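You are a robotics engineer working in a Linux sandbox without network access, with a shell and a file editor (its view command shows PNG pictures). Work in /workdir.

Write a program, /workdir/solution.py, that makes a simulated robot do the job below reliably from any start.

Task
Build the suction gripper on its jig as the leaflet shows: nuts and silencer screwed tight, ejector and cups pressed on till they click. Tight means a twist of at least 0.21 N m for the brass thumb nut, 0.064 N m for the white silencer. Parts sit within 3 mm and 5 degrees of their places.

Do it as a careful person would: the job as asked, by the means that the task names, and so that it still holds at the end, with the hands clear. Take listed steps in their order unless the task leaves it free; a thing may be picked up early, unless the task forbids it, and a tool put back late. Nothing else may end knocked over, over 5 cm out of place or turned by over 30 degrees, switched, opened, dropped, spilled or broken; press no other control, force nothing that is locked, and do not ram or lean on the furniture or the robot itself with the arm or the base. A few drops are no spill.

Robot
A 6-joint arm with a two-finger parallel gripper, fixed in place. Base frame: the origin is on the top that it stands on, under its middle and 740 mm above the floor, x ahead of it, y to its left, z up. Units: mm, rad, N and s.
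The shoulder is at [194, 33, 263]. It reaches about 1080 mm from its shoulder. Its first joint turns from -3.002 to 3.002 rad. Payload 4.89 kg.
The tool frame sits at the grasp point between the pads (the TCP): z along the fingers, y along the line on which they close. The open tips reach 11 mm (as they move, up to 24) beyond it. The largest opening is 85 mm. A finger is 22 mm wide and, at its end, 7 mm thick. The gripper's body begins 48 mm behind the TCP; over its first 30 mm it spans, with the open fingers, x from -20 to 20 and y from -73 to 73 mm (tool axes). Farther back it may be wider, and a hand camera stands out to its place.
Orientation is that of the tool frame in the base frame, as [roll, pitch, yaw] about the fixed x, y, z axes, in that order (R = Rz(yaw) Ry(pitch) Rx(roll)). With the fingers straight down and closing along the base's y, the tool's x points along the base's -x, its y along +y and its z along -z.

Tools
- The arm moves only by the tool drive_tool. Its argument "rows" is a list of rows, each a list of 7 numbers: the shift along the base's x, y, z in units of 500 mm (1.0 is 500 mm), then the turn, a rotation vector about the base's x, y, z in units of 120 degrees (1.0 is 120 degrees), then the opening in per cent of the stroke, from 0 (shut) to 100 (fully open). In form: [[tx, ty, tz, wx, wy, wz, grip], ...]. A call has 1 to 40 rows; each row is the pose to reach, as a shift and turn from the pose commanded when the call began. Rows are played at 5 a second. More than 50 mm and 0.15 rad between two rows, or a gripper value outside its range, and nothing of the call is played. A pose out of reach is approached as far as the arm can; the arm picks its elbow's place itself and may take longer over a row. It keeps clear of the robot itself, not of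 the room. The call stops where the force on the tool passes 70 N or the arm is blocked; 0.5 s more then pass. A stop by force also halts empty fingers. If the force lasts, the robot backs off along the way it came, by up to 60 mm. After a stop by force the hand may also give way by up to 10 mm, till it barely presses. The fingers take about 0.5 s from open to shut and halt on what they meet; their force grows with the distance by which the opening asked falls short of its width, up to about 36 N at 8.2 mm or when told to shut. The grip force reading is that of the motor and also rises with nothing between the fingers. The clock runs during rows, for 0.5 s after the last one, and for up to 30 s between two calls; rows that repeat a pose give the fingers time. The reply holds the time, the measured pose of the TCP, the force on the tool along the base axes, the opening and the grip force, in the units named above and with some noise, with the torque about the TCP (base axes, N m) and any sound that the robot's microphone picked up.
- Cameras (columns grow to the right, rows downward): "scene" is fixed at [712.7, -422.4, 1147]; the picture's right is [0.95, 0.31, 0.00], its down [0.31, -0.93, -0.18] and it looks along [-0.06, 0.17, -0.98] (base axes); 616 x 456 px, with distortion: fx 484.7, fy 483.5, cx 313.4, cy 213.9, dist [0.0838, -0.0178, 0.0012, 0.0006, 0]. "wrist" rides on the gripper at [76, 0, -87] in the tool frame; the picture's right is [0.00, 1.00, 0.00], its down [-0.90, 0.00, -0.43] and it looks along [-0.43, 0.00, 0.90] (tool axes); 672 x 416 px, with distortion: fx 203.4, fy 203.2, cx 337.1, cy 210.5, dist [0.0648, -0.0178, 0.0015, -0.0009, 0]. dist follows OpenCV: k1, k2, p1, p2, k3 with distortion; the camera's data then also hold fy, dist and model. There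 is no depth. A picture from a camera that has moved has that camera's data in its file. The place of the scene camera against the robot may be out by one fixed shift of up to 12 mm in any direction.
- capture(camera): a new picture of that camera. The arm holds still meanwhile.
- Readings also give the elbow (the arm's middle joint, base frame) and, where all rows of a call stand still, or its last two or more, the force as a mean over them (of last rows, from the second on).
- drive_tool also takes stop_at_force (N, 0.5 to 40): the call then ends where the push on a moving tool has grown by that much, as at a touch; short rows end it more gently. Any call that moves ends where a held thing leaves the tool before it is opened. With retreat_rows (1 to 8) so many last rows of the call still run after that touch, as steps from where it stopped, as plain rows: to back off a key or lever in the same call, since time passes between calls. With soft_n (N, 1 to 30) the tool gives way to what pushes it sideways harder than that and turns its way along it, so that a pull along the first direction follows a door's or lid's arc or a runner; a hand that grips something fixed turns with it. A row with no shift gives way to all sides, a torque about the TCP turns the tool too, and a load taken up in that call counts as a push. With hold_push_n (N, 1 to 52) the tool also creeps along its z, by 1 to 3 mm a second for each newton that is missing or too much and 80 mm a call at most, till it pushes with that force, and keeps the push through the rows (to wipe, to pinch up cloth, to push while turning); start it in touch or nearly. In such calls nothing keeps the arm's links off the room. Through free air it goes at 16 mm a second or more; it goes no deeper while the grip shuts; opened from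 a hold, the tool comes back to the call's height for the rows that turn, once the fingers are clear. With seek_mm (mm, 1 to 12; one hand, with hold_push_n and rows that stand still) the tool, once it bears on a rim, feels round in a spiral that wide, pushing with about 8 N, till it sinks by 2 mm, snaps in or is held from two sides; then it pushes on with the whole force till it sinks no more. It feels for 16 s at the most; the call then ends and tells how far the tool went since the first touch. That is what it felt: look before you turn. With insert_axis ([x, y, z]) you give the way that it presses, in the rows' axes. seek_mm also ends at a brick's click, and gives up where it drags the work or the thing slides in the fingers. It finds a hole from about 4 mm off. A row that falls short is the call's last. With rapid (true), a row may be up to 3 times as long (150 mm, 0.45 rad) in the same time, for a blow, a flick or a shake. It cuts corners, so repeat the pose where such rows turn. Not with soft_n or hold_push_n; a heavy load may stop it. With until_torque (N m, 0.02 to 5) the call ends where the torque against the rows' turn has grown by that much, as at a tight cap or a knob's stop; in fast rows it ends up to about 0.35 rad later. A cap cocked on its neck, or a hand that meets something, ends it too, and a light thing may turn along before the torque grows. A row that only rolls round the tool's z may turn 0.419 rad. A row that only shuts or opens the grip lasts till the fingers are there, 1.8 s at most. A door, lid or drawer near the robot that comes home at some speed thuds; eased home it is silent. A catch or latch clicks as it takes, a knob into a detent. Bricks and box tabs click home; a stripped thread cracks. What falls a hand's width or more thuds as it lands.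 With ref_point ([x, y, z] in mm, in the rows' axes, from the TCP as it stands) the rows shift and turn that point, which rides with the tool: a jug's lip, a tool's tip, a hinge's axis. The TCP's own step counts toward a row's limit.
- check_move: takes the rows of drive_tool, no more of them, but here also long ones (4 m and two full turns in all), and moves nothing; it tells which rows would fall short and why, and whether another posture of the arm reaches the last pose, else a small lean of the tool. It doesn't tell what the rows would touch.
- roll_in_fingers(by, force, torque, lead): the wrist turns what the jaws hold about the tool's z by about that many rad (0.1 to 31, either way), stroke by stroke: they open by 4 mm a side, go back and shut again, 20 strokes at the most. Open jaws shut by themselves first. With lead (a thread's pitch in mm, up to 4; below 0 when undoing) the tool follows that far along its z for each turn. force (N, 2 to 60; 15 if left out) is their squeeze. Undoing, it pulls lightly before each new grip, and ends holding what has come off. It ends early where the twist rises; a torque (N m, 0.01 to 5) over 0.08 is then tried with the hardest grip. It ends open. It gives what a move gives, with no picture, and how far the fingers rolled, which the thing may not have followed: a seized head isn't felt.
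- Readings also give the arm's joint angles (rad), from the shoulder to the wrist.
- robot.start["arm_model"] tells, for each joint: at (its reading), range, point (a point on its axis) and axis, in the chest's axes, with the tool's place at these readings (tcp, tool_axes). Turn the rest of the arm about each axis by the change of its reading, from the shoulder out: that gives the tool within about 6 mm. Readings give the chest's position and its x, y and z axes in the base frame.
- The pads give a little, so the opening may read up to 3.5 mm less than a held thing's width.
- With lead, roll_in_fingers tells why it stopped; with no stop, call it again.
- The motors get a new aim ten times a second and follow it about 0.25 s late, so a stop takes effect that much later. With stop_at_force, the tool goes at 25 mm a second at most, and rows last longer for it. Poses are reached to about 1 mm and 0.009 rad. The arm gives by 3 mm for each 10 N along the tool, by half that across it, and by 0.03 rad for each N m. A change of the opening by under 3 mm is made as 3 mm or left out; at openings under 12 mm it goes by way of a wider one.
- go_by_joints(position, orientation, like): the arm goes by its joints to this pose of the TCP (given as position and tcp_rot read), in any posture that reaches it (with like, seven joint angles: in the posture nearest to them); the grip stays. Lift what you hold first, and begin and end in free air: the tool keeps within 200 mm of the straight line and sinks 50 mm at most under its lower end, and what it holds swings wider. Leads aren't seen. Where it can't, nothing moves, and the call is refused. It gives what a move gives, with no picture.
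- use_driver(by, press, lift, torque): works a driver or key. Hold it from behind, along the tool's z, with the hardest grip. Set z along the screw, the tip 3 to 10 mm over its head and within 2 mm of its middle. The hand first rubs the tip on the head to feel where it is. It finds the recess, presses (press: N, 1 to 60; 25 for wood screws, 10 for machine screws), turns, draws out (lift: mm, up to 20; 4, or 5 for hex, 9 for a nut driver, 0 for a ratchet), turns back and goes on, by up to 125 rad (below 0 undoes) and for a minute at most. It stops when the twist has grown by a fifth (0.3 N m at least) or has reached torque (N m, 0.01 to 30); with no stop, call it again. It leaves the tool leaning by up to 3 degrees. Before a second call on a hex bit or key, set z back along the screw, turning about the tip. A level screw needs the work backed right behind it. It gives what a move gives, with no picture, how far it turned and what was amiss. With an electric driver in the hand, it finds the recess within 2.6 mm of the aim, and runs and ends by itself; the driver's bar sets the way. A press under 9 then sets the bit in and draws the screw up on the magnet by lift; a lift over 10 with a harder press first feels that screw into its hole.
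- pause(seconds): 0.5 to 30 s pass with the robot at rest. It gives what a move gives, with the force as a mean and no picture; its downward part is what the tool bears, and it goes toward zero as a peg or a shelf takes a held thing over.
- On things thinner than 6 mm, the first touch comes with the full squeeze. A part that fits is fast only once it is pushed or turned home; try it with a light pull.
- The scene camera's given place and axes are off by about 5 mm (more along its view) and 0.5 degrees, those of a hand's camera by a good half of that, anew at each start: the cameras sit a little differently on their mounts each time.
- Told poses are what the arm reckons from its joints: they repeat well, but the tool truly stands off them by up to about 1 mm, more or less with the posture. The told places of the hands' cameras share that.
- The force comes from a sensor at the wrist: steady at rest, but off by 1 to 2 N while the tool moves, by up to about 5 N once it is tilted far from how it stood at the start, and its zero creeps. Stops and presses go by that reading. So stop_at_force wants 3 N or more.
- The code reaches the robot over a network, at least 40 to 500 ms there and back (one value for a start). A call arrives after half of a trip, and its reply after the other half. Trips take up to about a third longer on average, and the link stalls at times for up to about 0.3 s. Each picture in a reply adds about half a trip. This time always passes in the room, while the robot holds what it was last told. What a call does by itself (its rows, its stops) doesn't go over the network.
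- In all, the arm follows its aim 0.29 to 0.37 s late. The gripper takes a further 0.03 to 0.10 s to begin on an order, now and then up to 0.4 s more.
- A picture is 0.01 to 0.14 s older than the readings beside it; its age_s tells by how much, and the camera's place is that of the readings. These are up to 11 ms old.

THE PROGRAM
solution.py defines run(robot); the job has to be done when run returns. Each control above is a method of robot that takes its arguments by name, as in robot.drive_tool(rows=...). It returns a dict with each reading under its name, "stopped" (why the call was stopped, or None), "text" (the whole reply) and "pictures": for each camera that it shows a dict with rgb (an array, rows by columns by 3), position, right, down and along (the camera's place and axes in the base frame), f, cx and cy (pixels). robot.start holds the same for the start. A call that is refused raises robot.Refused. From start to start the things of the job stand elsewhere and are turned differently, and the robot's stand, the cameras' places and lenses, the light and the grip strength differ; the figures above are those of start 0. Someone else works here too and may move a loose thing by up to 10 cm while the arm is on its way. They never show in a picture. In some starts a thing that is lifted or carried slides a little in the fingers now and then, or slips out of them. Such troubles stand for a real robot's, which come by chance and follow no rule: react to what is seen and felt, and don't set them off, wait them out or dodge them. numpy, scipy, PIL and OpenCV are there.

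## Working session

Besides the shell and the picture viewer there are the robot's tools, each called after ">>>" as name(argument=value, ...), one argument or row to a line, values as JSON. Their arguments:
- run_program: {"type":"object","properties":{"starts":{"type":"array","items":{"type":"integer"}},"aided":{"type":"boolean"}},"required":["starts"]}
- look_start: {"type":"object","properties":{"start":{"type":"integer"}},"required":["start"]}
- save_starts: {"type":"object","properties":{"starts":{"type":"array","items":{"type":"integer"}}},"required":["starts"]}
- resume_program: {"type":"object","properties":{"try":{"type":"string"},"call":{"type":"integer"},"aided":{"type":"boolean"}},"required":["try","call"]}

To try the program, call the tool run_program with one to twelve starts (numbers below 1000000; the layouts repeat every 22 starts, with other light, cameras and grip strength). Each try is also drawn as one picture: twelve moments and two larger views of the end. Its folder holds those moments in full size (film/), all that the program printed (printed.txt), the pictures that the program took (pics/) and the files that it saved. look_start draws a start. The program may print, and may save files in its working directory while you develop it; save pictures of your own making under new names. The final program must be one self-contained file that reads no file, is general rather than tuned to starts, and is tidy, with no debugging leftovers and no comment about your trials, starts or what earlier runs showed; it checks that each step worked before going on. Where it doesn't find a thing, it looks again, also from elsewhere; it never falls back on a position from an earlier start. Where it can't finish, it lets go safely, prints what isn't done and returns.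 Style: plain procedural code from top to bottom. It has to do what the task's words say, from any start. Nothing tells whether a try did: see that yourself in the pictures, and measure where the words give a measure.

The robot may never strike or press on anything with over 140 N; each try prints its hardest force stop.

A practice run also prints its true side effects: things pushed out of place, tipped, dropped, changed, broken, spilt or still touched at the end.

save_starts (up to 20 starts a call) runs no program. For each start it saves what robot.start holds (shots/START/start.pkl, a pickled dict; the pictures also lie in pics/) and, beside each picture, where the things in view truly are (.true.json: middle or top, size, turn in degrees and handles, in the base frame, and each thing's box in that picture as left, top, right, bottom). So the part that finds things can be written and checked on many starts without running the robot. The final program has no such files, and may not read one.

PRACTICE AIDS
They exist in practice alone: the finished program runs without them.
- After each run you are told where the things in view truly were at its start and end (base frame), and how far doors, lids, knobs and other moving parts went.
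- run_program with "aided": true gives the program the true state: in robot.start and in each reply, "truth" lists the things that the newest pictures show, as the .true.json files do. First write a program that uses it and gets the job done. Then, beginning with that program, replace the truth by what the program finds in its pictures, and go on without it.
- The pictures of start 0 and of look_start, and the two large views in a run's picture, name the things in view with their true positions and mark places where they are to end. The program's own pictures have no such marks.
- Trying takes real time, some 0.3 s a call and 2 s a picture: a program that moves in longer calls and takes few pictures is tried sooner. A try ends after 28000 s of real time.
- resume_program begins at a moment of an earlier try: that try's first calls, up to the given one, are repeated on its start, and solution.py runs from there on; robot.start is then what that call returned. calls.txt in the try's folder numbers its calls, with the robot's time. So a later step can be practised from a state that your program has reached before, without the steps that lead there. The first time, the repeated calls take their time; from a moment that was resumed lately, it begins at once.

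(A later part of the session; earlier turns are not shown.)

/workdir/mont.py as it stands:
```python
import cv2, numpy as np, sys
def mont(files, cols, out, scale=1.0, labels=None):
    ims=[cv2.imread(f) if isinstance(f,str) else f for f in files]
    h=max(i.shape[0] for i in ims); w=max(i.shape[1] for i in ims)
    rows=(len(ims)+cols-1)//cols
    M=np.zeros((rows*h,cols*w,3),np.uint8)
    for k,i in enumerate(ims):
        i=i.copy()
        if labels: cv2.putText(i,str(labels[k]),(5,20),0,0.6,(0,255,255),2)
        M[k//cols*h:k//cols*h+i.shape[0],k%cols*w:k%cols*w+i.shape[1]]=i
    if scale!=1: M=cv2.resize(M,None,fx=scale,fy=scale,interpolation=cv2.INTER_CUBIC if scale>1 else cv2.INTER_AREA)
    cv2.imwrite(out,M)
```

```bash
cd /workdir; python3 -c "
import json
for s in (1,2,4,8,10,12,13):
  for c in ('scene','wrist'):
    for t in json.load(open(f'shots/{s}/pics/000_{c}.true.json'))['things']:
        if 'leaf' in t['name']: print(s,c,t)
"
python3 -c "
from mont import *
r=[1,2,4,13,16,17]
mont([f'shots/{i}/pics/000_wrist.png' for i in r],3,'v/a.png',labels=r)
"
```

```text
1 scene {'name': 'leaflet', 'centre': [472.0, -41.0, 133.0], 'size': [420.0, 193.0, 265.0], 'yaw': -5.0, 'tilt': 0, 'foot_top_z': [0.0, 265.0], 'box': [76, 64, 273, 291]}
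1 wrist {'name': 'leaflet', 'centre': [472.0, -41.0, 133.0], 'size': [420.0, 193.0, 265.0], 'yaw': -5.0, 'tilt': 0, 'foot_top_z': [0.0, 265.0], 'box': [121, -31, 293, 263]}
2 scene {'name': 'leaflet', 'centre': [639.0, 298.0, 133.0], 'size': [420.0, 193.0, 265.0], 'yaw': -3.0, 'tilt': 0, 'foot_top_z': [0.0, 265.0], 'box': [335, -33, 574, 182]}
2 wrist {'name': 'leaflet', 'centre': [639.0, 298.0, 133.0], 'size': [420.0, 193.0, 265.0], 'yaw': -3.0, 'tilt': 0, 'foot_top_z': [0.0, 265.0], 'box': [399, 123, 709, 434]}
4 scene {'name': 'leaflet', 'centre': [458.0, 5.0, 133.0], 'size': [420.0, 193.0, 265.0], 'yaw': 7.0, 'tilt': 0, 'foot_top_z': [0.0, 265.0], 'box': [224, -31, 436, 103]}
4 wrist {'name': 'leaflet', 'centre': [458.0, 5.0, 133.0], 'size': [420.0, 193.0, 265.0], 'yaw': 7.0, 'tilt': 0, 'foot_top_z': [0.0, 265.0], 'box': [251, -31, 408, 246]}
8 scene {'name': 'leaflet', 'centre': [487.0, 58.0, 133.0], 'size': [420.0, 193.0, 265.0], 'yaw': -2.0, 'tilt': 0, 'foot_top_z': [0.0, 265.0], 'box': [405, -21, 614, 227]}
8 wrist {'name': 'leaflet', 'centre': [487.0, 58.0, 133.0], 'size': [420.0, 193.0, 265.0], 'yaw': -2.0, 'tilt': 0, 'foot_top_z': [0.0, 265.0], 'box': [433, 42, 697, 412]}
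10 scene {'name': 'leaflet', 'centre': [604.0, 268.0, 133.0], 'size': [420.0, 193.0, 265.0], 'yaw': 0.0, 'tilt': 0, 'foot_top_z': [0.0, 265.0], 'box': [320, -33, 559, 154]}
10 wrist {'name': 'leaflet', 'centre': [604.0, 268.0, 133.0], 'size': [420.0, 193.0, 265.0], 'yaw': 0.0, 'tilt': 0, 'foot_top_z': [0.0, 265.0], 'box': [407, 117, 709, 398]}
12 scene {'name': 'leaflet', 'centre': [463.0, -44.0, 133.0], 'size': [420.0, 193.0, 265.0], 'yaw': -7.0, 'tilt': 0, 'foot_top_z': [0.0, 265.0], 'box': [154, -31, 386, 100]}
12 wrist {'name': 'leaflet', 'centre': [463.0, -44.0, 133.0], 'size': [420.0, 193.0, 265.0], 'yaw': -7.0, 'tilt': 0, 'foot_top_z': [0.0, 265.0], 'box': [212, -32, 345, 338]}
13 scene {'name': 'leaflet', 'centre': [666.0, 221.0, 133.0], 'size': [420.0, 193.0, 265.0], 'yaw': -2.0, 'tilt': 0, 'foot_top_z': [0.0, 265.0], 'box': [366, -19, 607, 212]}
13 wrist {'name': 'leaflet', 'centre': [666.0, 221.0, 133.0], 'size': [420.0, 193.0, 265.0], 'yaw': -2.0, 'tilt': 0, 'foot_top_z': [0.0, 265.0], 'box': [342, 176, 615, 454]}
```

View /workdir/v/a.png

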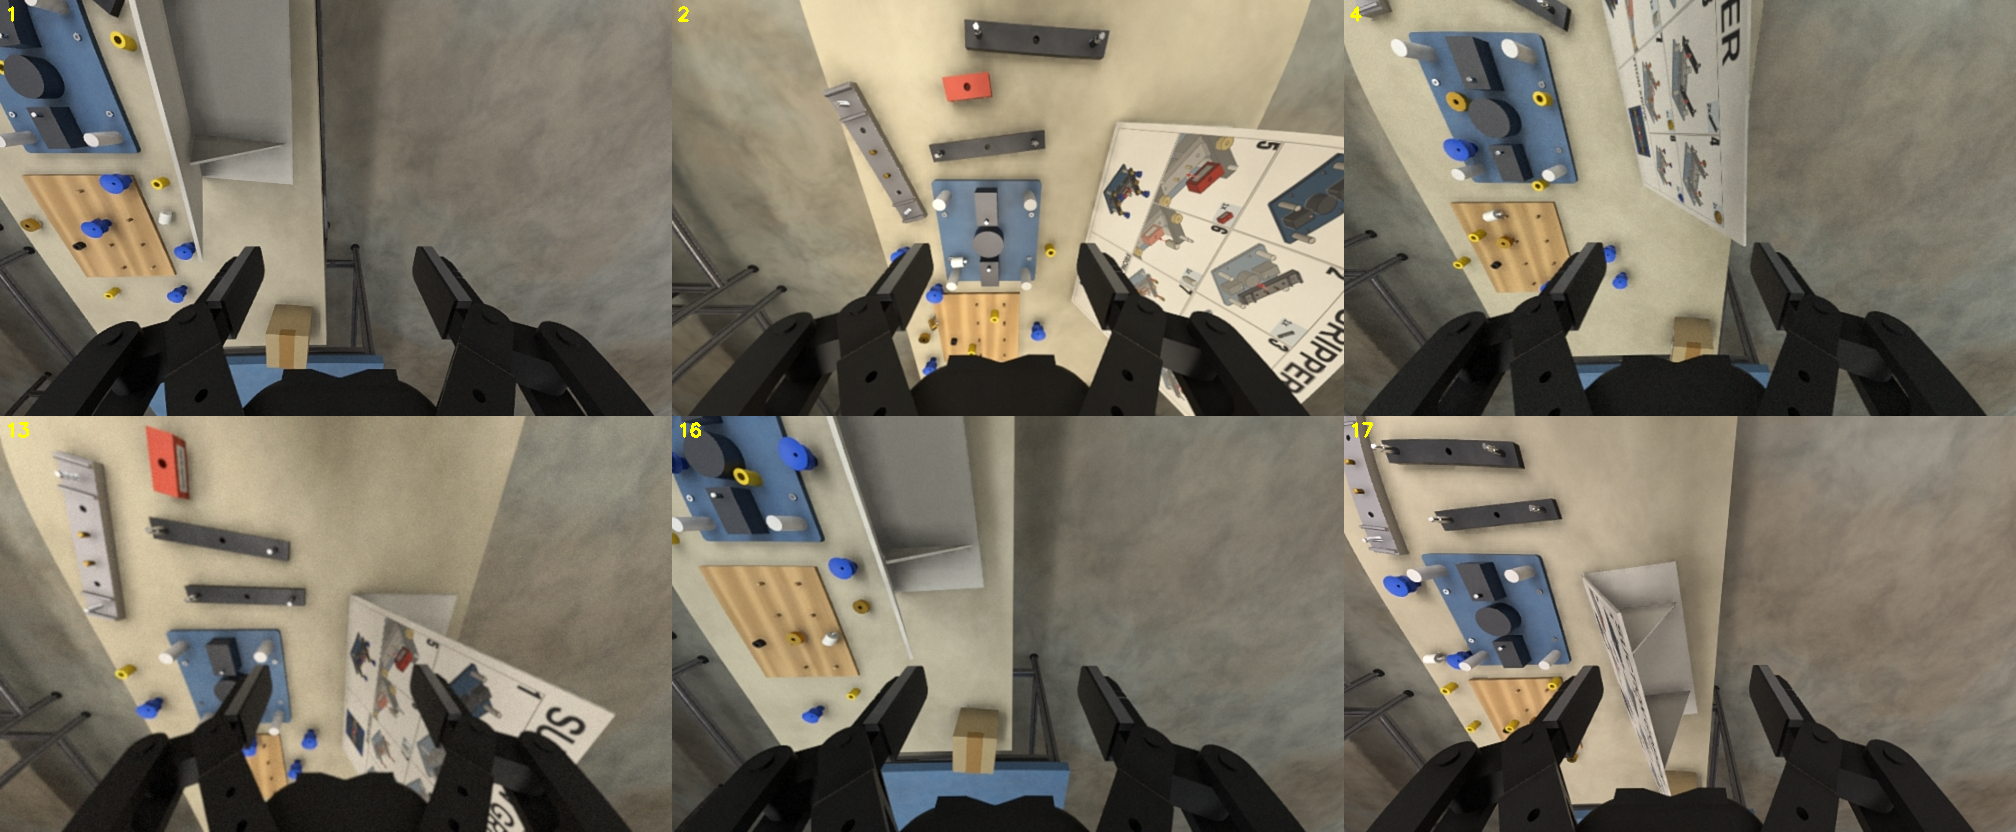

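```bash
cd /workdir; cat > devlib.py <<'E'
import numpy as np, time, pickle, os, cv2
from scipy.spatial.transform import Rotation as Rot
S={}
def pose(r): return np.array(r['position'],float), Rot.from_euler('xyz',r['tcp_rot']).as_matrix()
def down(yaw):
    # tool x (camera side) points along yaw
    c,s=np.cos(yaw),np.sin(yaw)
    return np.array([[c,s,0],[s,-c,0],[0,0,-1.]])
def rv(v): return Rot.from_rotvec(v).as_matrix()
def init(robot):
    S['robot']=robot; S['r']=robot.start; S['g']=100; S['n']=0
def show(tag,r):
    print(tag,'t',r['clock'],'p',r['position'],'rot',r['tcp_rot'],'F',r['force'],'T',r['torque'],'w',r['grip_width'],r['finger_force'],'stop',r['stopped'])
def go(p=None,R=None,g=None,step=45,rstep=0.14,hold=0,tag='go',**kw):
    p0,R0=pose(S['r'])
    p=p0 if p is None else np.array(p,float); R=R0 if R is None else R
    if g is not None: S['g']=g
    w=Rot.from_matrix(R@R0.T).as_rotvec(); d=p-p0
    n=int(max(1,np.ceil(np.linalg.norm(d)/step),np.ceil(np.linalg.norm(w)/rstep)))
    rows=[list(d*k/n/500)+list(w*k/n/np.radians(120))+[S['g']] for k in range(1,n+1)]
    rows+= [rows[-1]]*hold
    r=S['robot'].drive_tool(rows=[[float(x) for x in q] for q in rows],**kw); S['r']=r
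    show(tag,r)
    return r
def cap(name,cam='wrist'):
    r=S['robot'].capture(camera=cam)
    P=dict(r['pictures'][cam]); 
    p,R=pose(S['r']); P['tcp']=p; P['R']=R; P['w']=S['r']['grip_width']
    pickle.dump(P,open(f'{name}.pkl','wb'))
    cv2.imwrite(f'{name}.png',P['rgb'][...,::-1])
    return P
E
cat > mk.sh <<'E'
#!/bin/bash
cat devlib.py $1 > solution.py
E
chmod +x mk.sh
cat > e1.py <<'E'
def run(robot):
    init(robot)
    print(os.getcwd(), [a for a in dir(robot) if not a.startswith('_')])
    print(robot.start.keys()); 
    yaw=np.radians(7); c=np.array([458,5,0.]); ex=np.array([np.cos(yaw),np.sin(yaw),0]); ey=np.array([-ex[1],ex[0],0]); ez=np.array([0,0,1.])
    b=c-96*ey; up=0.5*ey+0.866*ez; nrm=-0.866*ey+0.5*ez
    r=go([600,-100,380]); print(r['text']); print(r.keys(), r.get('pictures',{}).keys())
    R0=down(yaw-np.pi/2)
    go([500,-250,330],R0)
    R=rv(ex*np.radians(25))@R0
    k=0
    for v,dist in ((230,75),(150,75),(95,90)):
        for u in (-150,-50,50,150):
            p=b+u*ex+(v+25)*up+dist*nrm
            go(p,R,hold=1)
            cap(f'leaf{k}'); k+=1
    go([500,-250,330],R0)
    r=robot.capture(camera='scene'); print(r.keys(), r['text'])
    for x in (900,950,1000):
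        p0,_=pose(S['r'])
        d=(np.array([x,-250,30])-p0)/500
        print(x,robot.check_move(rows=[list(d)+[0,0,0,100]]))
E
./mk.sh e1.py
```

```text
(no output)
```

>>> run_program(
  starts=[4],
  aided=true,
)

```text
start 4: the program ran to its end; ended at 28 s after 31 calls; force stops 0; side effects: none; picture: runs/003_start4/film.png
truly, at the start (base frame, mm): gripper spine middle [278.0, -471.0, 20.0], turned 7.0 degrees; black cup rail middle [364.0, -248.0, 23.0], turned 154.0 degrees; yellow buffer sleeve middle [517.0, -221.0, 21.0], turned 92.0 degrees; yellow buffer sleeve middle [674.0, -273.0, 21.0], turned 142.0 degrees; black cup rail middle [275.0, -295.0, 23.0], turned 0.0 degrees; yellow buffer sleeve middle [884.0, -527.0, 11.0], turned -148.0 degrees; yellow buffer sleeve middle [800.0, -450.0, 19.0], turned 14.0 degrees; brass thumb nut middle [820.0, -397.0, 16.0], turned 11.0 degrees; blue suction cup middle [603.0, -386.0, 27.0], turned -88.0 degrees; blue suction cup middle [852.0, -160.0, 17.0], turned -10.0 degrees; brass thumb nut middle [525.0, -366.0, 18.0], turned -39.0 degrees; blue suction cup middle [953.0, -320.0, 25.0], turned 162.0 degrees; blue suction cup middle [941.0, -139.0, 17.0], turned 170.0 degrees; red vacuum ejector middle [210.0, -330.0, 13.0], turned 120.0 degrees; white silencer middle [747.0, -394.0, 19.0], turned 17.0 degrees; leaflet middle [458.0, 5.0, 133.0], turned 7.0 degrees
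truly, at the end (base frame, mm): gripper spine middle [278.0, -471.0, 20.0], turned 7.0 degrees; black cup rail middle [364.0, -248.0, 23.0], turned 154.0 degrees; yellow buffer sleeve middle [517.0, -221.0, 21.0], turned 92.0 degrees; yellow buffer sleeve middle [674.0, -273.0, 21.0], turned 142.0 degrees; black cup rail middle [275.0, -295.0, 23.0], turned 0.0 degrees; yellow buffer sleeve middle [884.0, -527.0, 11.0], turned -148.0 degrees; yellow buffer sleeve middle [800.0, -450.0, 19.0], turned 14.0 degrees; brass thumb nut middle [820.0, -397.0, 16.0], turned 11.0 degrees; blue suction cup middle [603.0, -386.0, 27.0], turned -88.0 degrees; blue suction cup middle [852.0, -160.0, 17.0], turned -10.0 degrees; brass thumb nut middle [525.0, -366.0, 18.0], turned -39.0 degrees; blue suction cup middle [953.0, -320.0, 25.0], turned 162.0 degrees; blue suction cup middle [941.0, -139.0, 17.0], turned 170.0 degrees; red vacuum ejector middle [210.0, -330.0, 13.0], turned 120.0 degrees; white silencer middle [747.0, -394.0, 19.0], turned 17.0 degrees; leaflet middle [465.0, -1.0, 133.0], turned 9.0 degrees
e last pose from here)', 'would fall short': 'row 1 (row 1: joint 3 at its end (1 is at the shoulder); short by 56.0 mm and 0.0 rad; no clear posture reaches the last pose from here)', 'truth': [{'name': 'gripper spine', 'centre': [278.0, -471.0, 20.0], 'size': [240.0, 44.0, 39.0], 'yaw': 7.0, 'tilt': 0, 'foot_top_z': [0.0, 39.0]}, {'name': 'black cup rail', 'centre': [364.0, -248.0, 23.0], 'size': [30.0, 200.0, 46.0], 'yaw': 154.0, 'tilt': 0, 'foot_top_z': [0.0, 46.0]}, {'name': 'yellow buffer sleeve', 'centre': [517.0, -221.0, 21.0], 'size': [21.0, 21.0, 22.0], 'yaw': 92.0, 'tilt': 0, 'foot_top_z': [10.0, 32.0]}, {'name': 'yellow buffer sleeve', 'centre': [674.0,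 -273.0, 21.0], 'size': [21.0, 21.0, 22.0], 'yaw': 142.0, 'tilt': 0, 'foot_top_z': [10.0, 32.0]}, {'name': 'black cup rail', 'centre': [275.0, -295.0, 23.0], 'size': [30.0, 200.0, 46.0], 'yaw': 0.0, 'tilt': 0, 'foot_top_z': [0.0, 46.0]}, {'name': 'yellow buffer sleeve', 'centre': [884.0, -527.0, 11.0], 'size': [21.0, 21.0, 22.0], 'yaw': -148.0, 'tilt': 0, 'foot_top_z': [0.0, 22.0]}, {'name': 'yellow buffer sleeve', 'centre': [800.0, -450.0, 19.0], 'size': [21.0, 21.0, 22.0], 'yaw': 14.0, 'tilt': 0, 'foot_top_z': [8.0, 30.0]}, {'name': 'brass thumb nut', 'centre': [820.0, -397.0, 16.0], 'size': [30.0, 30.0, 16.0], 'yaw': 11.0, 'tilt': 0, 'foot_top_z': [8.0, 24.0]}, {'name': 'blue suction cup', 'centre': [603.0, -386.0, 27.0], 'size': [40.0, 40.0, 34.0], 'yaw': -88.0, 'tilt': 0, 'foot_top_z': [10.0, 44.0]}, {'name': 'blue suction cup', 'centre': [852.0, -160.0, 17.0], 'size': [40.0, 40.0, 34.0], 'yaw': -10.0, 'tilt': 0, 'foot_top_z': [0.0, 34.0]}, {'name': 'brass thumb nut', 'centre': [525.0, -366.0, 18.0], 'size': [30.0, 30.0, 16.0], 'yaw': -39.0, 'tilt': 0, 'foot_top_z': [10.0, 26.0]}, {'name': 'blue suction cup', 'centre': [953.0, -320.0, 25.0], 'size': [40.0, 40.0, 34.0], 'yaw': 162.0, 'tilt': 0, 'foot_top_z': [8.0, 42.0]}, {'name': 'blue suction cup', 'centre': [941.0, -139.0, 17.0], 'size': [40.0, 40.0, 34.0], 'yaw': 170.0, 'tilt': 0, 'foot_top_z': [0.0, 34.0]}, {'name': 'red vacuum ejector', 'centre': [210.0, -330.0, 13.0], 'size': [68.0, 30.0, 26.0], 'yaw': 120.0, 'tilt': 0, 'foot_top_z': [0.0, 26.0]}, {'name': 'white silencer', 'centre': [747.0, -394.0, 19.0], 'size': [22.0, 22.0, 34.0], 'yaw': 17.0, 'tilt': 90, 'foot_top_z': [8.0, 30.0]}, {'name': 'leaflet', 'centre': [465.0, -1.0, 133.0], 'size': [420.0, 193.0, 265.0], 'yaw': 9.0, 'tilt': 0, 'foot_top_z': [0.0,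 265.0]}], 'pictures': {}}
```

```bash
cd /workdir; ls runs runs/003_start4 runs/003_start4/pics | head -80; cut -c1-400 runs/003_start4/printed.txt; head -5 runs/003_start4/calls.txt | cut -c1-300
```

```text
runs:
003_start4

runs/003_start4:
calls.txt
film
film.png
leaf0.pkl
leaf0.png
leaf1.pkl
leaf1.png
leaf10.pkl
leaf10.png
leaf11.pkl
leaf11.png
leaf2.pkl
leaf2.png
leaf3.pkl
leaf3.png
leaf4.pkl
leaf4.png
leaf5.pkl
leaf5.png
leaf6.pkl
leaf6.png
leaf7.pkl
leaf7.png
leaf8.pkl
leaf8.png
leaf9.pkl
leaf9.png
pics
printed.txt
solution.py

runs/003_start4/pics:
000_scene.json
000_scene.png
000_wrist.json
000_wrist.png
005_wrist.json
005_wrist.png
007_wrist.json
007_wrist.png
009_wrist.json
009_wrist.png
011_wrist.json
011_wrist.png
014_wrist.json
014_wrist.png
016_wrist.json
016_wrist.png
018_wrist.json
018_wrist.png
020_wrist.json
020_wrist.png
023_wrist.json
023_wrist.png
025_wrist.json
025_wrist.png
027_wrist.json
027_wrist.png
029_wrist.json
029_wrist.png
032_scene.json
032_scene.png
/workdir/runs/003_start4 ['Refused', 'start']
dict_keys(['stopped', 'text', 'clock', 'position', 'tcp_rot', 'force', 'torque', 'grip_width', 'finger_force', 'joint angles', 'elbow', 'chest position', 'chest axes', 'truth', 'pictures', 'arm_model'])
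go t 1.3 p [599.6, -100.3, 380.1] rot [3.138, 0.002, 3.14] F [-0.2, 0.6, 0.0] T [-0.09, -0.03, 0.01] w 85.2 0.0 stop None
clock: 1.3
position: [599.6, -100.3, 380.1]
tcp_rot: [3.138, 0.002, 3.14]
force: [-0.2, 0.6, 0.0]
torque: [-0.09, -0.03, 0.01]
grip_width: 85.2
finger_force: 0.0
joint angles: [-0.431, 0.106, 0.0, 1.627, 1.733, 1.567, -0.431]
elbow: [104.1, -13.1, 686.0]
joints allow a turn about the tool's z of: [3.491, -2.618]
chest position: [0.1, -0.1, 263.0]
chest axes: [[1.0, -0.0001, 0.0], [0.0001, 1.0, 0.0], [0.0, 0.0, 1.0]]
dict_keys(['stopped', 'text', 'clock', 'position', 'tcp_rot', 'force', 'torque', 'grip_width', 'finger_force', 'joint angles', 'elbow', "joints allow a turn about the tool's z of", 'chest position', 'chest axes', 'truth', 'pictures']) dict_keys([])
go t 4.6 p [500.3, -249.2, 330.3] rot [-3.14, 0.0, -1.447] F [-0.2, 1.1, 0.2] T [-0.16, -0.03, 0.04] w 85.2 0.1 stop None
go t 6.9 p [313.3, -46.7, 257.7] rot [3.142, 0.435, -1.452] F [0.7, -1.2, 1.4] T [0.07, 0.1, 0.04] w 85.2 0.0 stop None
go t 8.5 p [412.1, -34.1, 258.4] rot [3.14, 0.435, -1.452] F [-0.7, -0.7, 0.8] T [0.02, -0.09, -0.01] w 85.2 0.0 stop None
go t 10.1 p [511.6, -22.5, 257.9] rot [-3.14, 0.433, -1.447] F [-0.2, -0.8, 1.5] T [-0.03, -0.04, 0.01] w 85.2 0.0 stop None
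go t 11.7 p [611.5, -9.7, 258.6] rot [-3.141, 0.441, -1.447] F [-0.6, -0.5, 1.7] T [-0.05, -0.1, 0.0] w 85.2 0.0 stop None
go t 14.1 p [317.8, -85.5, 188.7] rot [3.142, 0.436, -1.447] F [0.2, -0.8, 1.2] T [0.02, 0.03, 0.06] w 85.2 0.1 stop None
go t 15.7 p [417.6, -74.6, 189.1] rot [3.138, 0.437, -1.445] F [-0.8, -0.6, 0.7] T [0.01, -0.11, -0.01] w 85.2 0.0 stop None
go t 17.3 p [516.4, -61.5, 190.0] rot [-3.137, 0.436, -1.452] F [0.0, -0.6, 1.1] T [0.01, -0.01, 0.02] w 85.2 0.2 stop None
go t 18.9 p [615.6, -50.1, 188.3] rot [-3.142, 0.434, -1.45] F [-0.6, -0.1, 0.6] T [-0.05, -0.09, 0.01] w 85.2 0.0 stop None
go t 21.3 p [323.4, -125.5, 149.3] rot [-3.14, 0.438, -1.445] F [0.7, -0.9, 1.3] T [0.04, 0.08, 0.06] w 85.2 0.1 stop None
go t 22.9 p [422.2, -114.5, 148.5] rot [3.14, 0.436, -1.451] F [0.0, -1.2, 0.7] T [0.11, -0.02, 0.02] w 85.2 0.0 stop None
go t 24.4 p [521.4, -102.8, 149.2] rot [3.14, 0.436, -1.451] F [-0.7, -0.8, 1.0] T [0.01, -0.12, 0.0] w 85.2 0.0 stop None
go t 26.1 p [620.8, -89.9, 149.7] rot [3.14, 0.436, -1.451] F [-0.5, -0.9, 0.7] T [0.05, -0.07, 0.0] w 85.2 0.0 stop None
go t 28.1 p [499.9, -249.8, 329.6] rot [-3.14, 0.003, -1.445] F [-0.2, 0.3, -0.5] T [-0.04, 0.0, 0.0] w 85.2 0.0 stop None
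dict_keys(['stopped', 'text', 'taken', 'truth', 'pictures']) taken
900 {'stopped': None, 'text': 'every row is in reach', 'every row is in reach': '', 'truth': [{'name': 'gripper spine', 'centre': [278.0, -471.0, 20.0], 'size': [240.0, 44.0, 39.0], 'yaw': 7.0, 'tilt': 0, 'foot_top_z': [0.0, 39.0]}, {'name': 'black cup rail', 'centre': [364.0, -248.0, 23.0], 'size': [30.0, 200.0, 46.0], 'yaw': 154.0, 'tilt': 0, 'foot_top_z': [0.0, 46.0]}, {'name': 'yellow buffer s
950 {'stopped': None, 'text': 'every row is in reach', 'every row is in reach': '', 'truth': [{'name': 'gripper spine', 'centre': [278.0, -471.0, 20.0], 'size': [240.0, 44.0, 39.0], 'yaw': 7.0, 'tilt': 0, 'foot_top_z': [0.0, 39.0]}, {'name': 'black cup rail', 'centre': [364.0, -248.0, 23.0], 'size': [30.0, 200.0, 46.0], 'yaw': 154.0, 'tilt': 0, 'foot_top_z': [0.0, 46.0]}, {'name': 'yellow buffer s
1000 {'stopped': None, 'text': 'would fall short: row 1 (row 1: joint 3 at its end (1 is at the shoulder); short by 56.0 mm and 0.0 rad; no clear posture reaches the last pose from here)', 'would fall short': 'row 1 (row 1: joint 3 at its end (1 is at the shoulder); short by 56.0 mm and 0.0 rad; no clear posture reaches the last pose from here)', 'truth': [{'name': 'gripper spine', 'centre': [278.
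1 1.3 s drive_tool
2 4.6 s drive_tool
3 6.9 s drive_tool
4 6.9 s capture
5 8.5 s drive_tool
```

View /workdir/runs/003_start4/film.png

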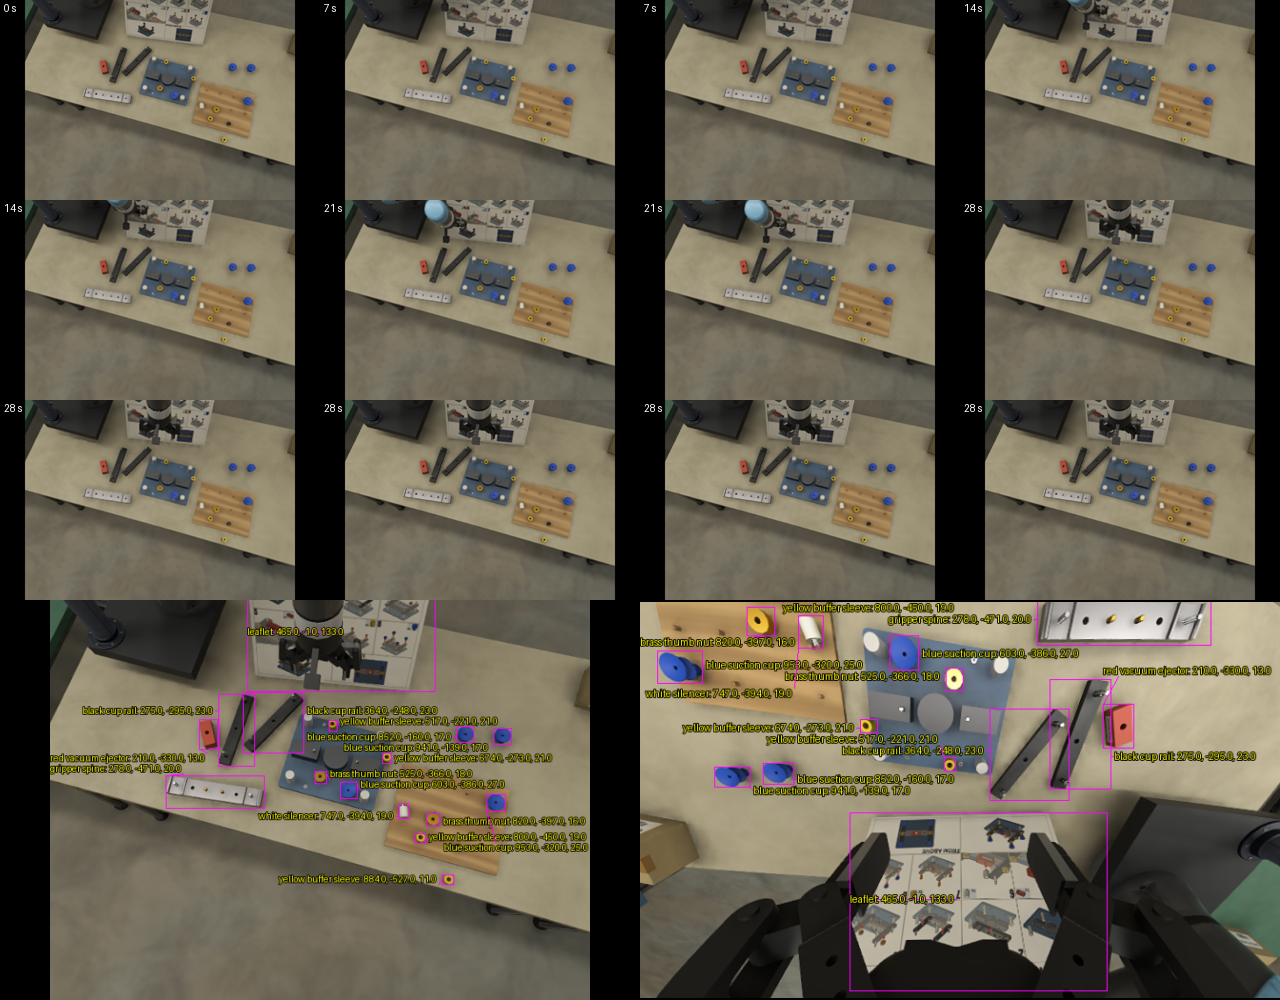

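```bash
cd /workdir; python3 -c "
from mont import *
ims=[cv2.imread(f'runs/003_start4/leaf{i}.png')[::-1,::-1][90:,130:540] for i in range(12)]
mont(ims,4,'v/a.png',scale=1.2)
"
```

```text
(no output)
```

View /workdir/v/a.png

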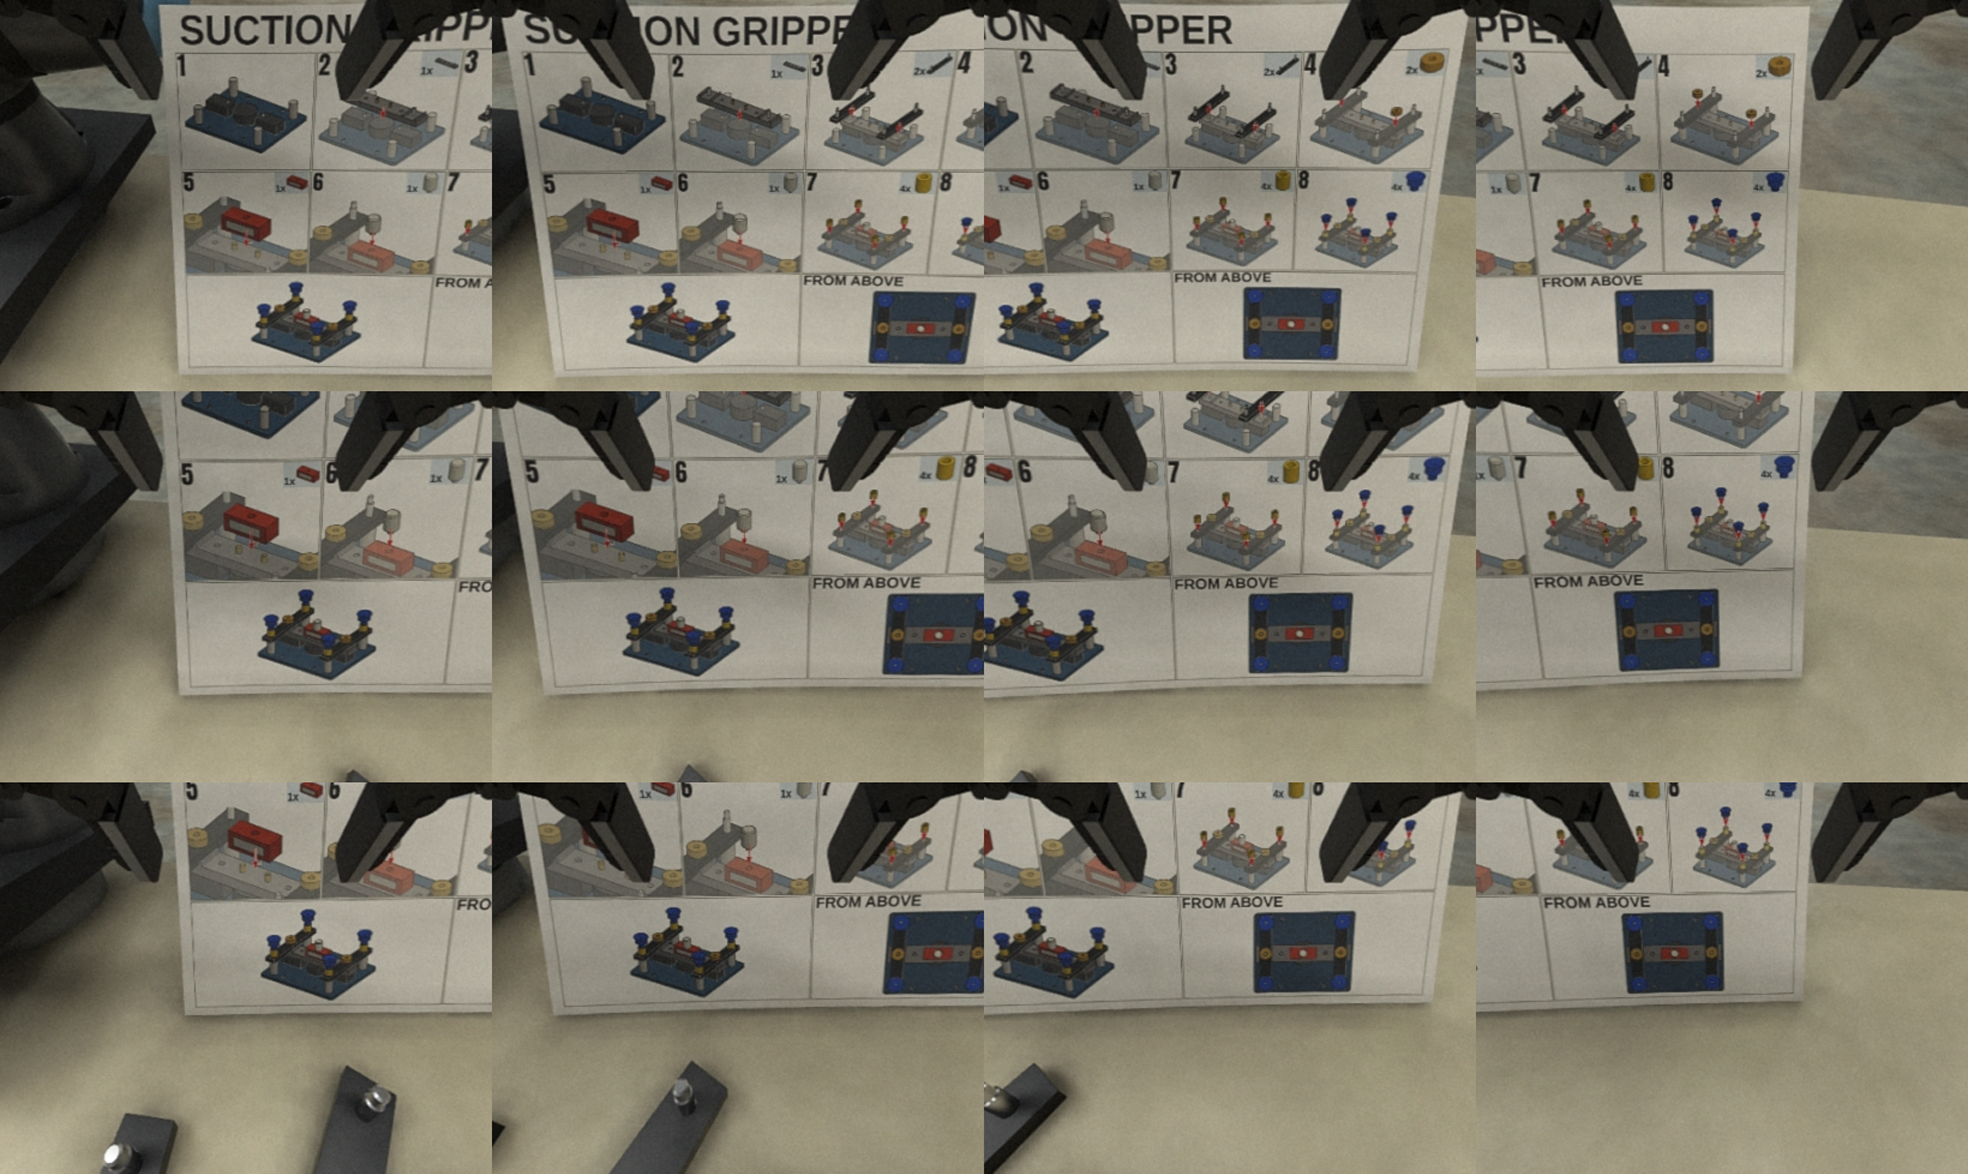

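```bash
cd /workdir; cat > e2.py <<'E'
def look(name,target,yaw,dist,tilt=0.0,zmin=70):
    # optical axis through target; tilt>0 tips the fingers toward -x tool (view gets flatter)
    R0=down(yaw); R=R0@rv([0,-tilt,0])
    al=R@np.array([-0.43,0,0.90]); al/=np.linalg.norm(al)
    dr=R@np.array([-0.25,0,0.97])
    p=np.array(target)-dist*dr-R@np.array([76,0,-87.])
    p[2]=max(p[2],zmin)
    go(p,R,hold=1); cap(name)
def run(robot):
    init(robot)
    go([600,-150,380])
    Y=np.pi
    jig=[565,-305,20]
    go([560,-300,200],down(Y))
    look('jigA',jig,Y,230,-0.2)
    look('jigB',[490,-315,40],Y,140,0,zmin=85)
    look('jigC',[640,-295,40],Y,140,0,zmin=85)
    look('jigD',jig,Y+np.pi/2,230,0.0)
    look('jigE',jig,Y+np.pi/2,200,0.55,zmin=90)
    look('jigF',[480,-400,30],Y+np.pi/2,150,0.55,zmin=80)
    go([350,-400,150],down(Y+np.pi/2))
    look('spA',[278,-471,15],Y+np.pi/2,150,-0.25,zmin=70)
    look('spB',[278,-471,15],Y+np.pi/2,150,0.7,zmin=60)
    look('spC',[360,-461,15],Y+np.pi/2,115,0.7,zmin=55)
    look('spD',[200,-480,15],Y+np.pi/2,115,0.7,zmin=55)
    go([300,-400,150],down(Y+np.pi/2))
    look('ejA',[210,-330,13],Y+np.pi/2,115,0,zmin=70)
    look('ejB',[210,-330,13],Y+0.5,115,0.6,zmin=65)
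    look('rlA',[275,-295,13],Y,150,-0.25,zmin=75)
    look('rlB',[275,-375,20],Y,120,0.7,zmin=65)
    go([500,-400,150],down(Y))
    go([700,-400,150],down(Y))
    look('silA',[747,-394,19],Y+1.87,110,0,zmin=60)
    look('nutA',[820,-397,16],Y+1.57,110,0,zmin=55)
    look('nutB',[820,-397,16],Y+1.57,110,0.7,zmin=55)
    look('slA',[800,-450,19],Y+1.57,110,0.7,zmin=55)
    look('brd',[840,-400,8],Y+1.57,220,-0.25,zmin=55)
    look('cupA',[852,-160,17],Y+1.57,110,0.8,zmin=60)
    look('cupB',[852,-160,17],Y+1.57,110,0.0,zmin=60)
    go([800,-250,200],down(Y+1.57))
    go([400,-300,200],down(Y))
    go([300,-330,200],down(Y-1.4))
    look('ejC',[210,-330,13],Y-2.5,125,0.6,zmin=80)
E
./mk.sh e2.py
```

```text
(no output)
```

>>> run_program(
  starts=[4],
)

```text
start 4: the program ran to its end; ended at 66 s after 53 calls; force stops 0; side effects: none; picture: runs/004_start4/film.png
truly, at the start (base frame, mm): gripper spine middle [278.0, -471.0, 20.0], turned 7.0 degrees; black cup rail middle [364.0, -248.0, 23.0], turned 154.0 degrees; yellow buffer sleeve middle [517.0, -221.0, 21.0], turned 92.0 degrees; yellow buffer sleeve middle [674.0, -273.0, 21.0], turned 142.0 degrees; black cup rail middle [275.0, -295.0, 23.0], turned 0.0 degrees; yellow buffer sleeve middle [884.0, -527.0, 11.0], turned -148.0 degrees; yellow buffer sleeve middle [800.0, -450.0, 19.0], turned 14.0 degrees; brass thumb nut middle [820.0, -397.0, 16.0], turned 11.0 degrees; blue suction cup middle [603.0, -386.0, 27.0], turned -88.0 degrees; blue suction cup middle [852.0, -160.0, 17.0], turned -10.0 degrees; brass thumb nut middle [525.0, -366.0, 18.0], turned -39.0 degrees; blue suction cup middle [953.0, -320.0, 25.0], turned 162.0 degrees; blue suction cup middle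 [941.0, -139.0, 17.0], turned 170.0 degrees; red vacuum ejector middle [210.0, -330.0, 13.0], turned 120.0 degrees; white silencer middle [747.0, -394.0, 19.0], turned 17.0 degrees; leaflet middle [458.0, 5.0, 133.0], turned 7.0 degrees
truly, at the end (base frame, mm): gripper spine middle [278.0, -471.0, 20.0], turned 7.0 degrees; black cup rail middle [364.0, -248.0, 23.0], turned 154.0 degrees; yellow buffer sleeve middle [517.0, -221.0, 21.0], turned 92.0 degrees; yellow buffer sleeve middle [674.0, -273.0, 21.0], turned 142.0 degrees; black cup rail middle [275.0, -295.0, 23.0], turned 0.0 degrees; yellow buffer sleeve middle [884.0, -527.0, 11.0], turned -148.0 degrees; yellow buffer sleeve middle [800.0, -450.0, 19.0], turned 14.0 degrees; brass thumb nut middle [820.0, -397.0, 16.0], turned 11.0 degrees; blue suction cup middle [603.0, -386.0, 27.0], turned -88.0 degrees; blue suction cup middle [852.0, -160.0, 17.0], turned -10.0 degrees; brass thumb nut middle [525.0, -366.0, 18.0], turned -39.0 degrees; blue suction cup middle [953.0, -320.0, 25.0], turned 162.0 degrees; blue suction cup middle [941.0, -139.0, 17.0], turned 170.0 degrees; red vacuum ejector middle [210.0, -330.0, 13.0], turned 120.0 degrees; white silencer middle [747.0, -394.0, 19.0], turned 17.0 degrees; leaflet middle [493.0, -27.0, 133.0], turned 14.0 degrees
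93] F [0.3, -1.2, 2.4] T [-0.1, 0.04, 0.07] w 85.2 0.0 stop None
go t 26.4 p [300.5, -400.5, 149.8] rot [3.138, 0.0, -1.576] F [-0.4, 0.2, -0.5] T [-0.08, -0.07, 0.0] w 85.2 0.1 stop None
go t 28.7 p [216.1, -288.0, 74.1] rot [3.138, 0.0, -1.576] F [-1.1, 0.1, -0.1] T [-0.01, -0.19, 0.02] w 85.2 0.0 stop None
go t 31.5 p [231.9, -317.6, 65.2] rot [3.14, 0.604, -2.635] F [-1.6, 0.0, 1.3] T [-0.05, -0.09, -0.07] w 85.2 0.0 stop None
go t 34.1 p [326.8, -294.6, 74.9] rot [-3.133, -0.25, 3.138] F [0.2, 0.1, -0.5] T [-0.03, 0.03, 0.03] w 85.2 0.0 stop None
go t 36.5 p [291.2, -375.7, 72.4] rot [3.14, 0.702, -3.137] F [-2.0, -0.2, 0.5] T [0.06, -0.16, -0.03] w 85.2 0.0 stop None
go t 38.5 p [500.1, -399.3, 149.6] rot [-3.14, -0.009, 3.136] F [-0.1, 0.5, -0.2] T [-0.08, 0.0, 0.03] w 85.2 0.0 stop None
go t 40.4 p [700.5, -400.1, 150.4] rot [3.138, 0.0, -3.138] F [-0.6, -0.4, -0.4] T [0.07, -0.1, 0.0] w 85.2 0.1 stop None
go t 44.1 p [732.3, -347.9, 59.3] rot [3.138, 0.009, -1.274] F [-0.4, 0.3, 0.0] T [-0.06, -0.05, 0.02] w 85.2 0.0 stop None
go t 45.7 p [820.0, -347.9, 55.3] rot [-3.135, 0.0, -1.573] F [-1.3, 0.3, 0.3] T [-0.06, -0.19, -0.01] w 85.2 0.1 stop None
go t 48.0 p [823.4, -371.7, 66.9] rot [-3.127, 0.557, -1.565] F [-0.1, -0.9, 0.8] T [0.02, 0.0, 0.0] w 85.2 0.1 stop stopped in row 7: the arm was blocked (upper arm on something outside); the commanded pose is now the measured one
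go t 49.0 p [824.3, -375.5, 73.0] rot [-3.119, 0.56, -1.56] F [-0.2, -0.6, 1.4] T [-0.05, -0.02, 0.01] w 85.2 0.0 stop stopped in row 2: the arm was blocked (upper arm on something outside); the commanded pose is now the measured one
go t 51.2 p [839.8, -348.3, 125.4] rot [3.141, -0.249, -1.571] F [-0.8, 1.2, -1.3] T [-0.21, -0.15, 0.03] w 85.2 0.0 stop None
go t 53.8 p [852.6, -140.1, 65.7] rot [3.138, 0.794, -1.573] F [0.6, -1.1, 2.4] T [-0.14, 0.05, 0.11] w 85.2 0.0 stop None
go t 56.0 p [851.8, -111.7, 58.9] rot [-3.14, 0.009, -1.571] F [-0.1, -0.4, -0.3] T [0.05, -0.02, 0.01] w 85.2 0.0 stop None
go t 57.8 p [799.6, -250.0, 200.2] rot [-3.14, -0.002, -1.571] F [0.5, 0.5, -0.1] T [-0.08, 0.04, 0.01] w 85.2 0.0 stop None
go t 60.9 p [400.0, -300.2, 199.8] rot [-3.14, 0.0, 3.14] F [0.1, 0.2, 0.3] T [-0.05, 0.0, 0.0] w 85.2 0.0 stop None
go t 63.6 p [299.8, -330.0, 200.5] rot [3.136, 0.0, 1.74] F [0.5, 0.4, -0.8] T [-0.07, 0.05, 0.0] w 85.2 0.0 stop None
go t 66.3 p [196.0, -340.5, 79.8] rot [-3.136, 0.597, 0.649] F [0.9, 1.6, 0.0] T [-0.18, 0.09, 0.16] w 85.2 0.0 stop None
```

```bash
cd /workdir; python3 -c "
from mont import *
n=['jigA','jigB','jigC','jigD','jigE','jigF']
ims=[cv2.imread(f'runs/004_start4/{i}.png')[:330,86:586] for i in n]
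mont(ims,3,'v/a.png',scale=1.33,labels=n)
n=['spA','spB','spC','spD','ejA','ejB','ejC','rlA','rlB']
ims=[cv2.imread(f'runs/004_start4/{i}.png')[:300,86:586] for i in n]
mont(ims,3,'v/b.png',scale=1.33,labels=n)
n=['silA','nutA','nutB','brd','cupA','cupB']
ims=[cv2.imread(f'runs/004_start4/{i}.png')[:280,176:496] for i in n]
mont(ims,3,'v/c.png',scale=2,labels=n)
"
```

```text
(no output)
```

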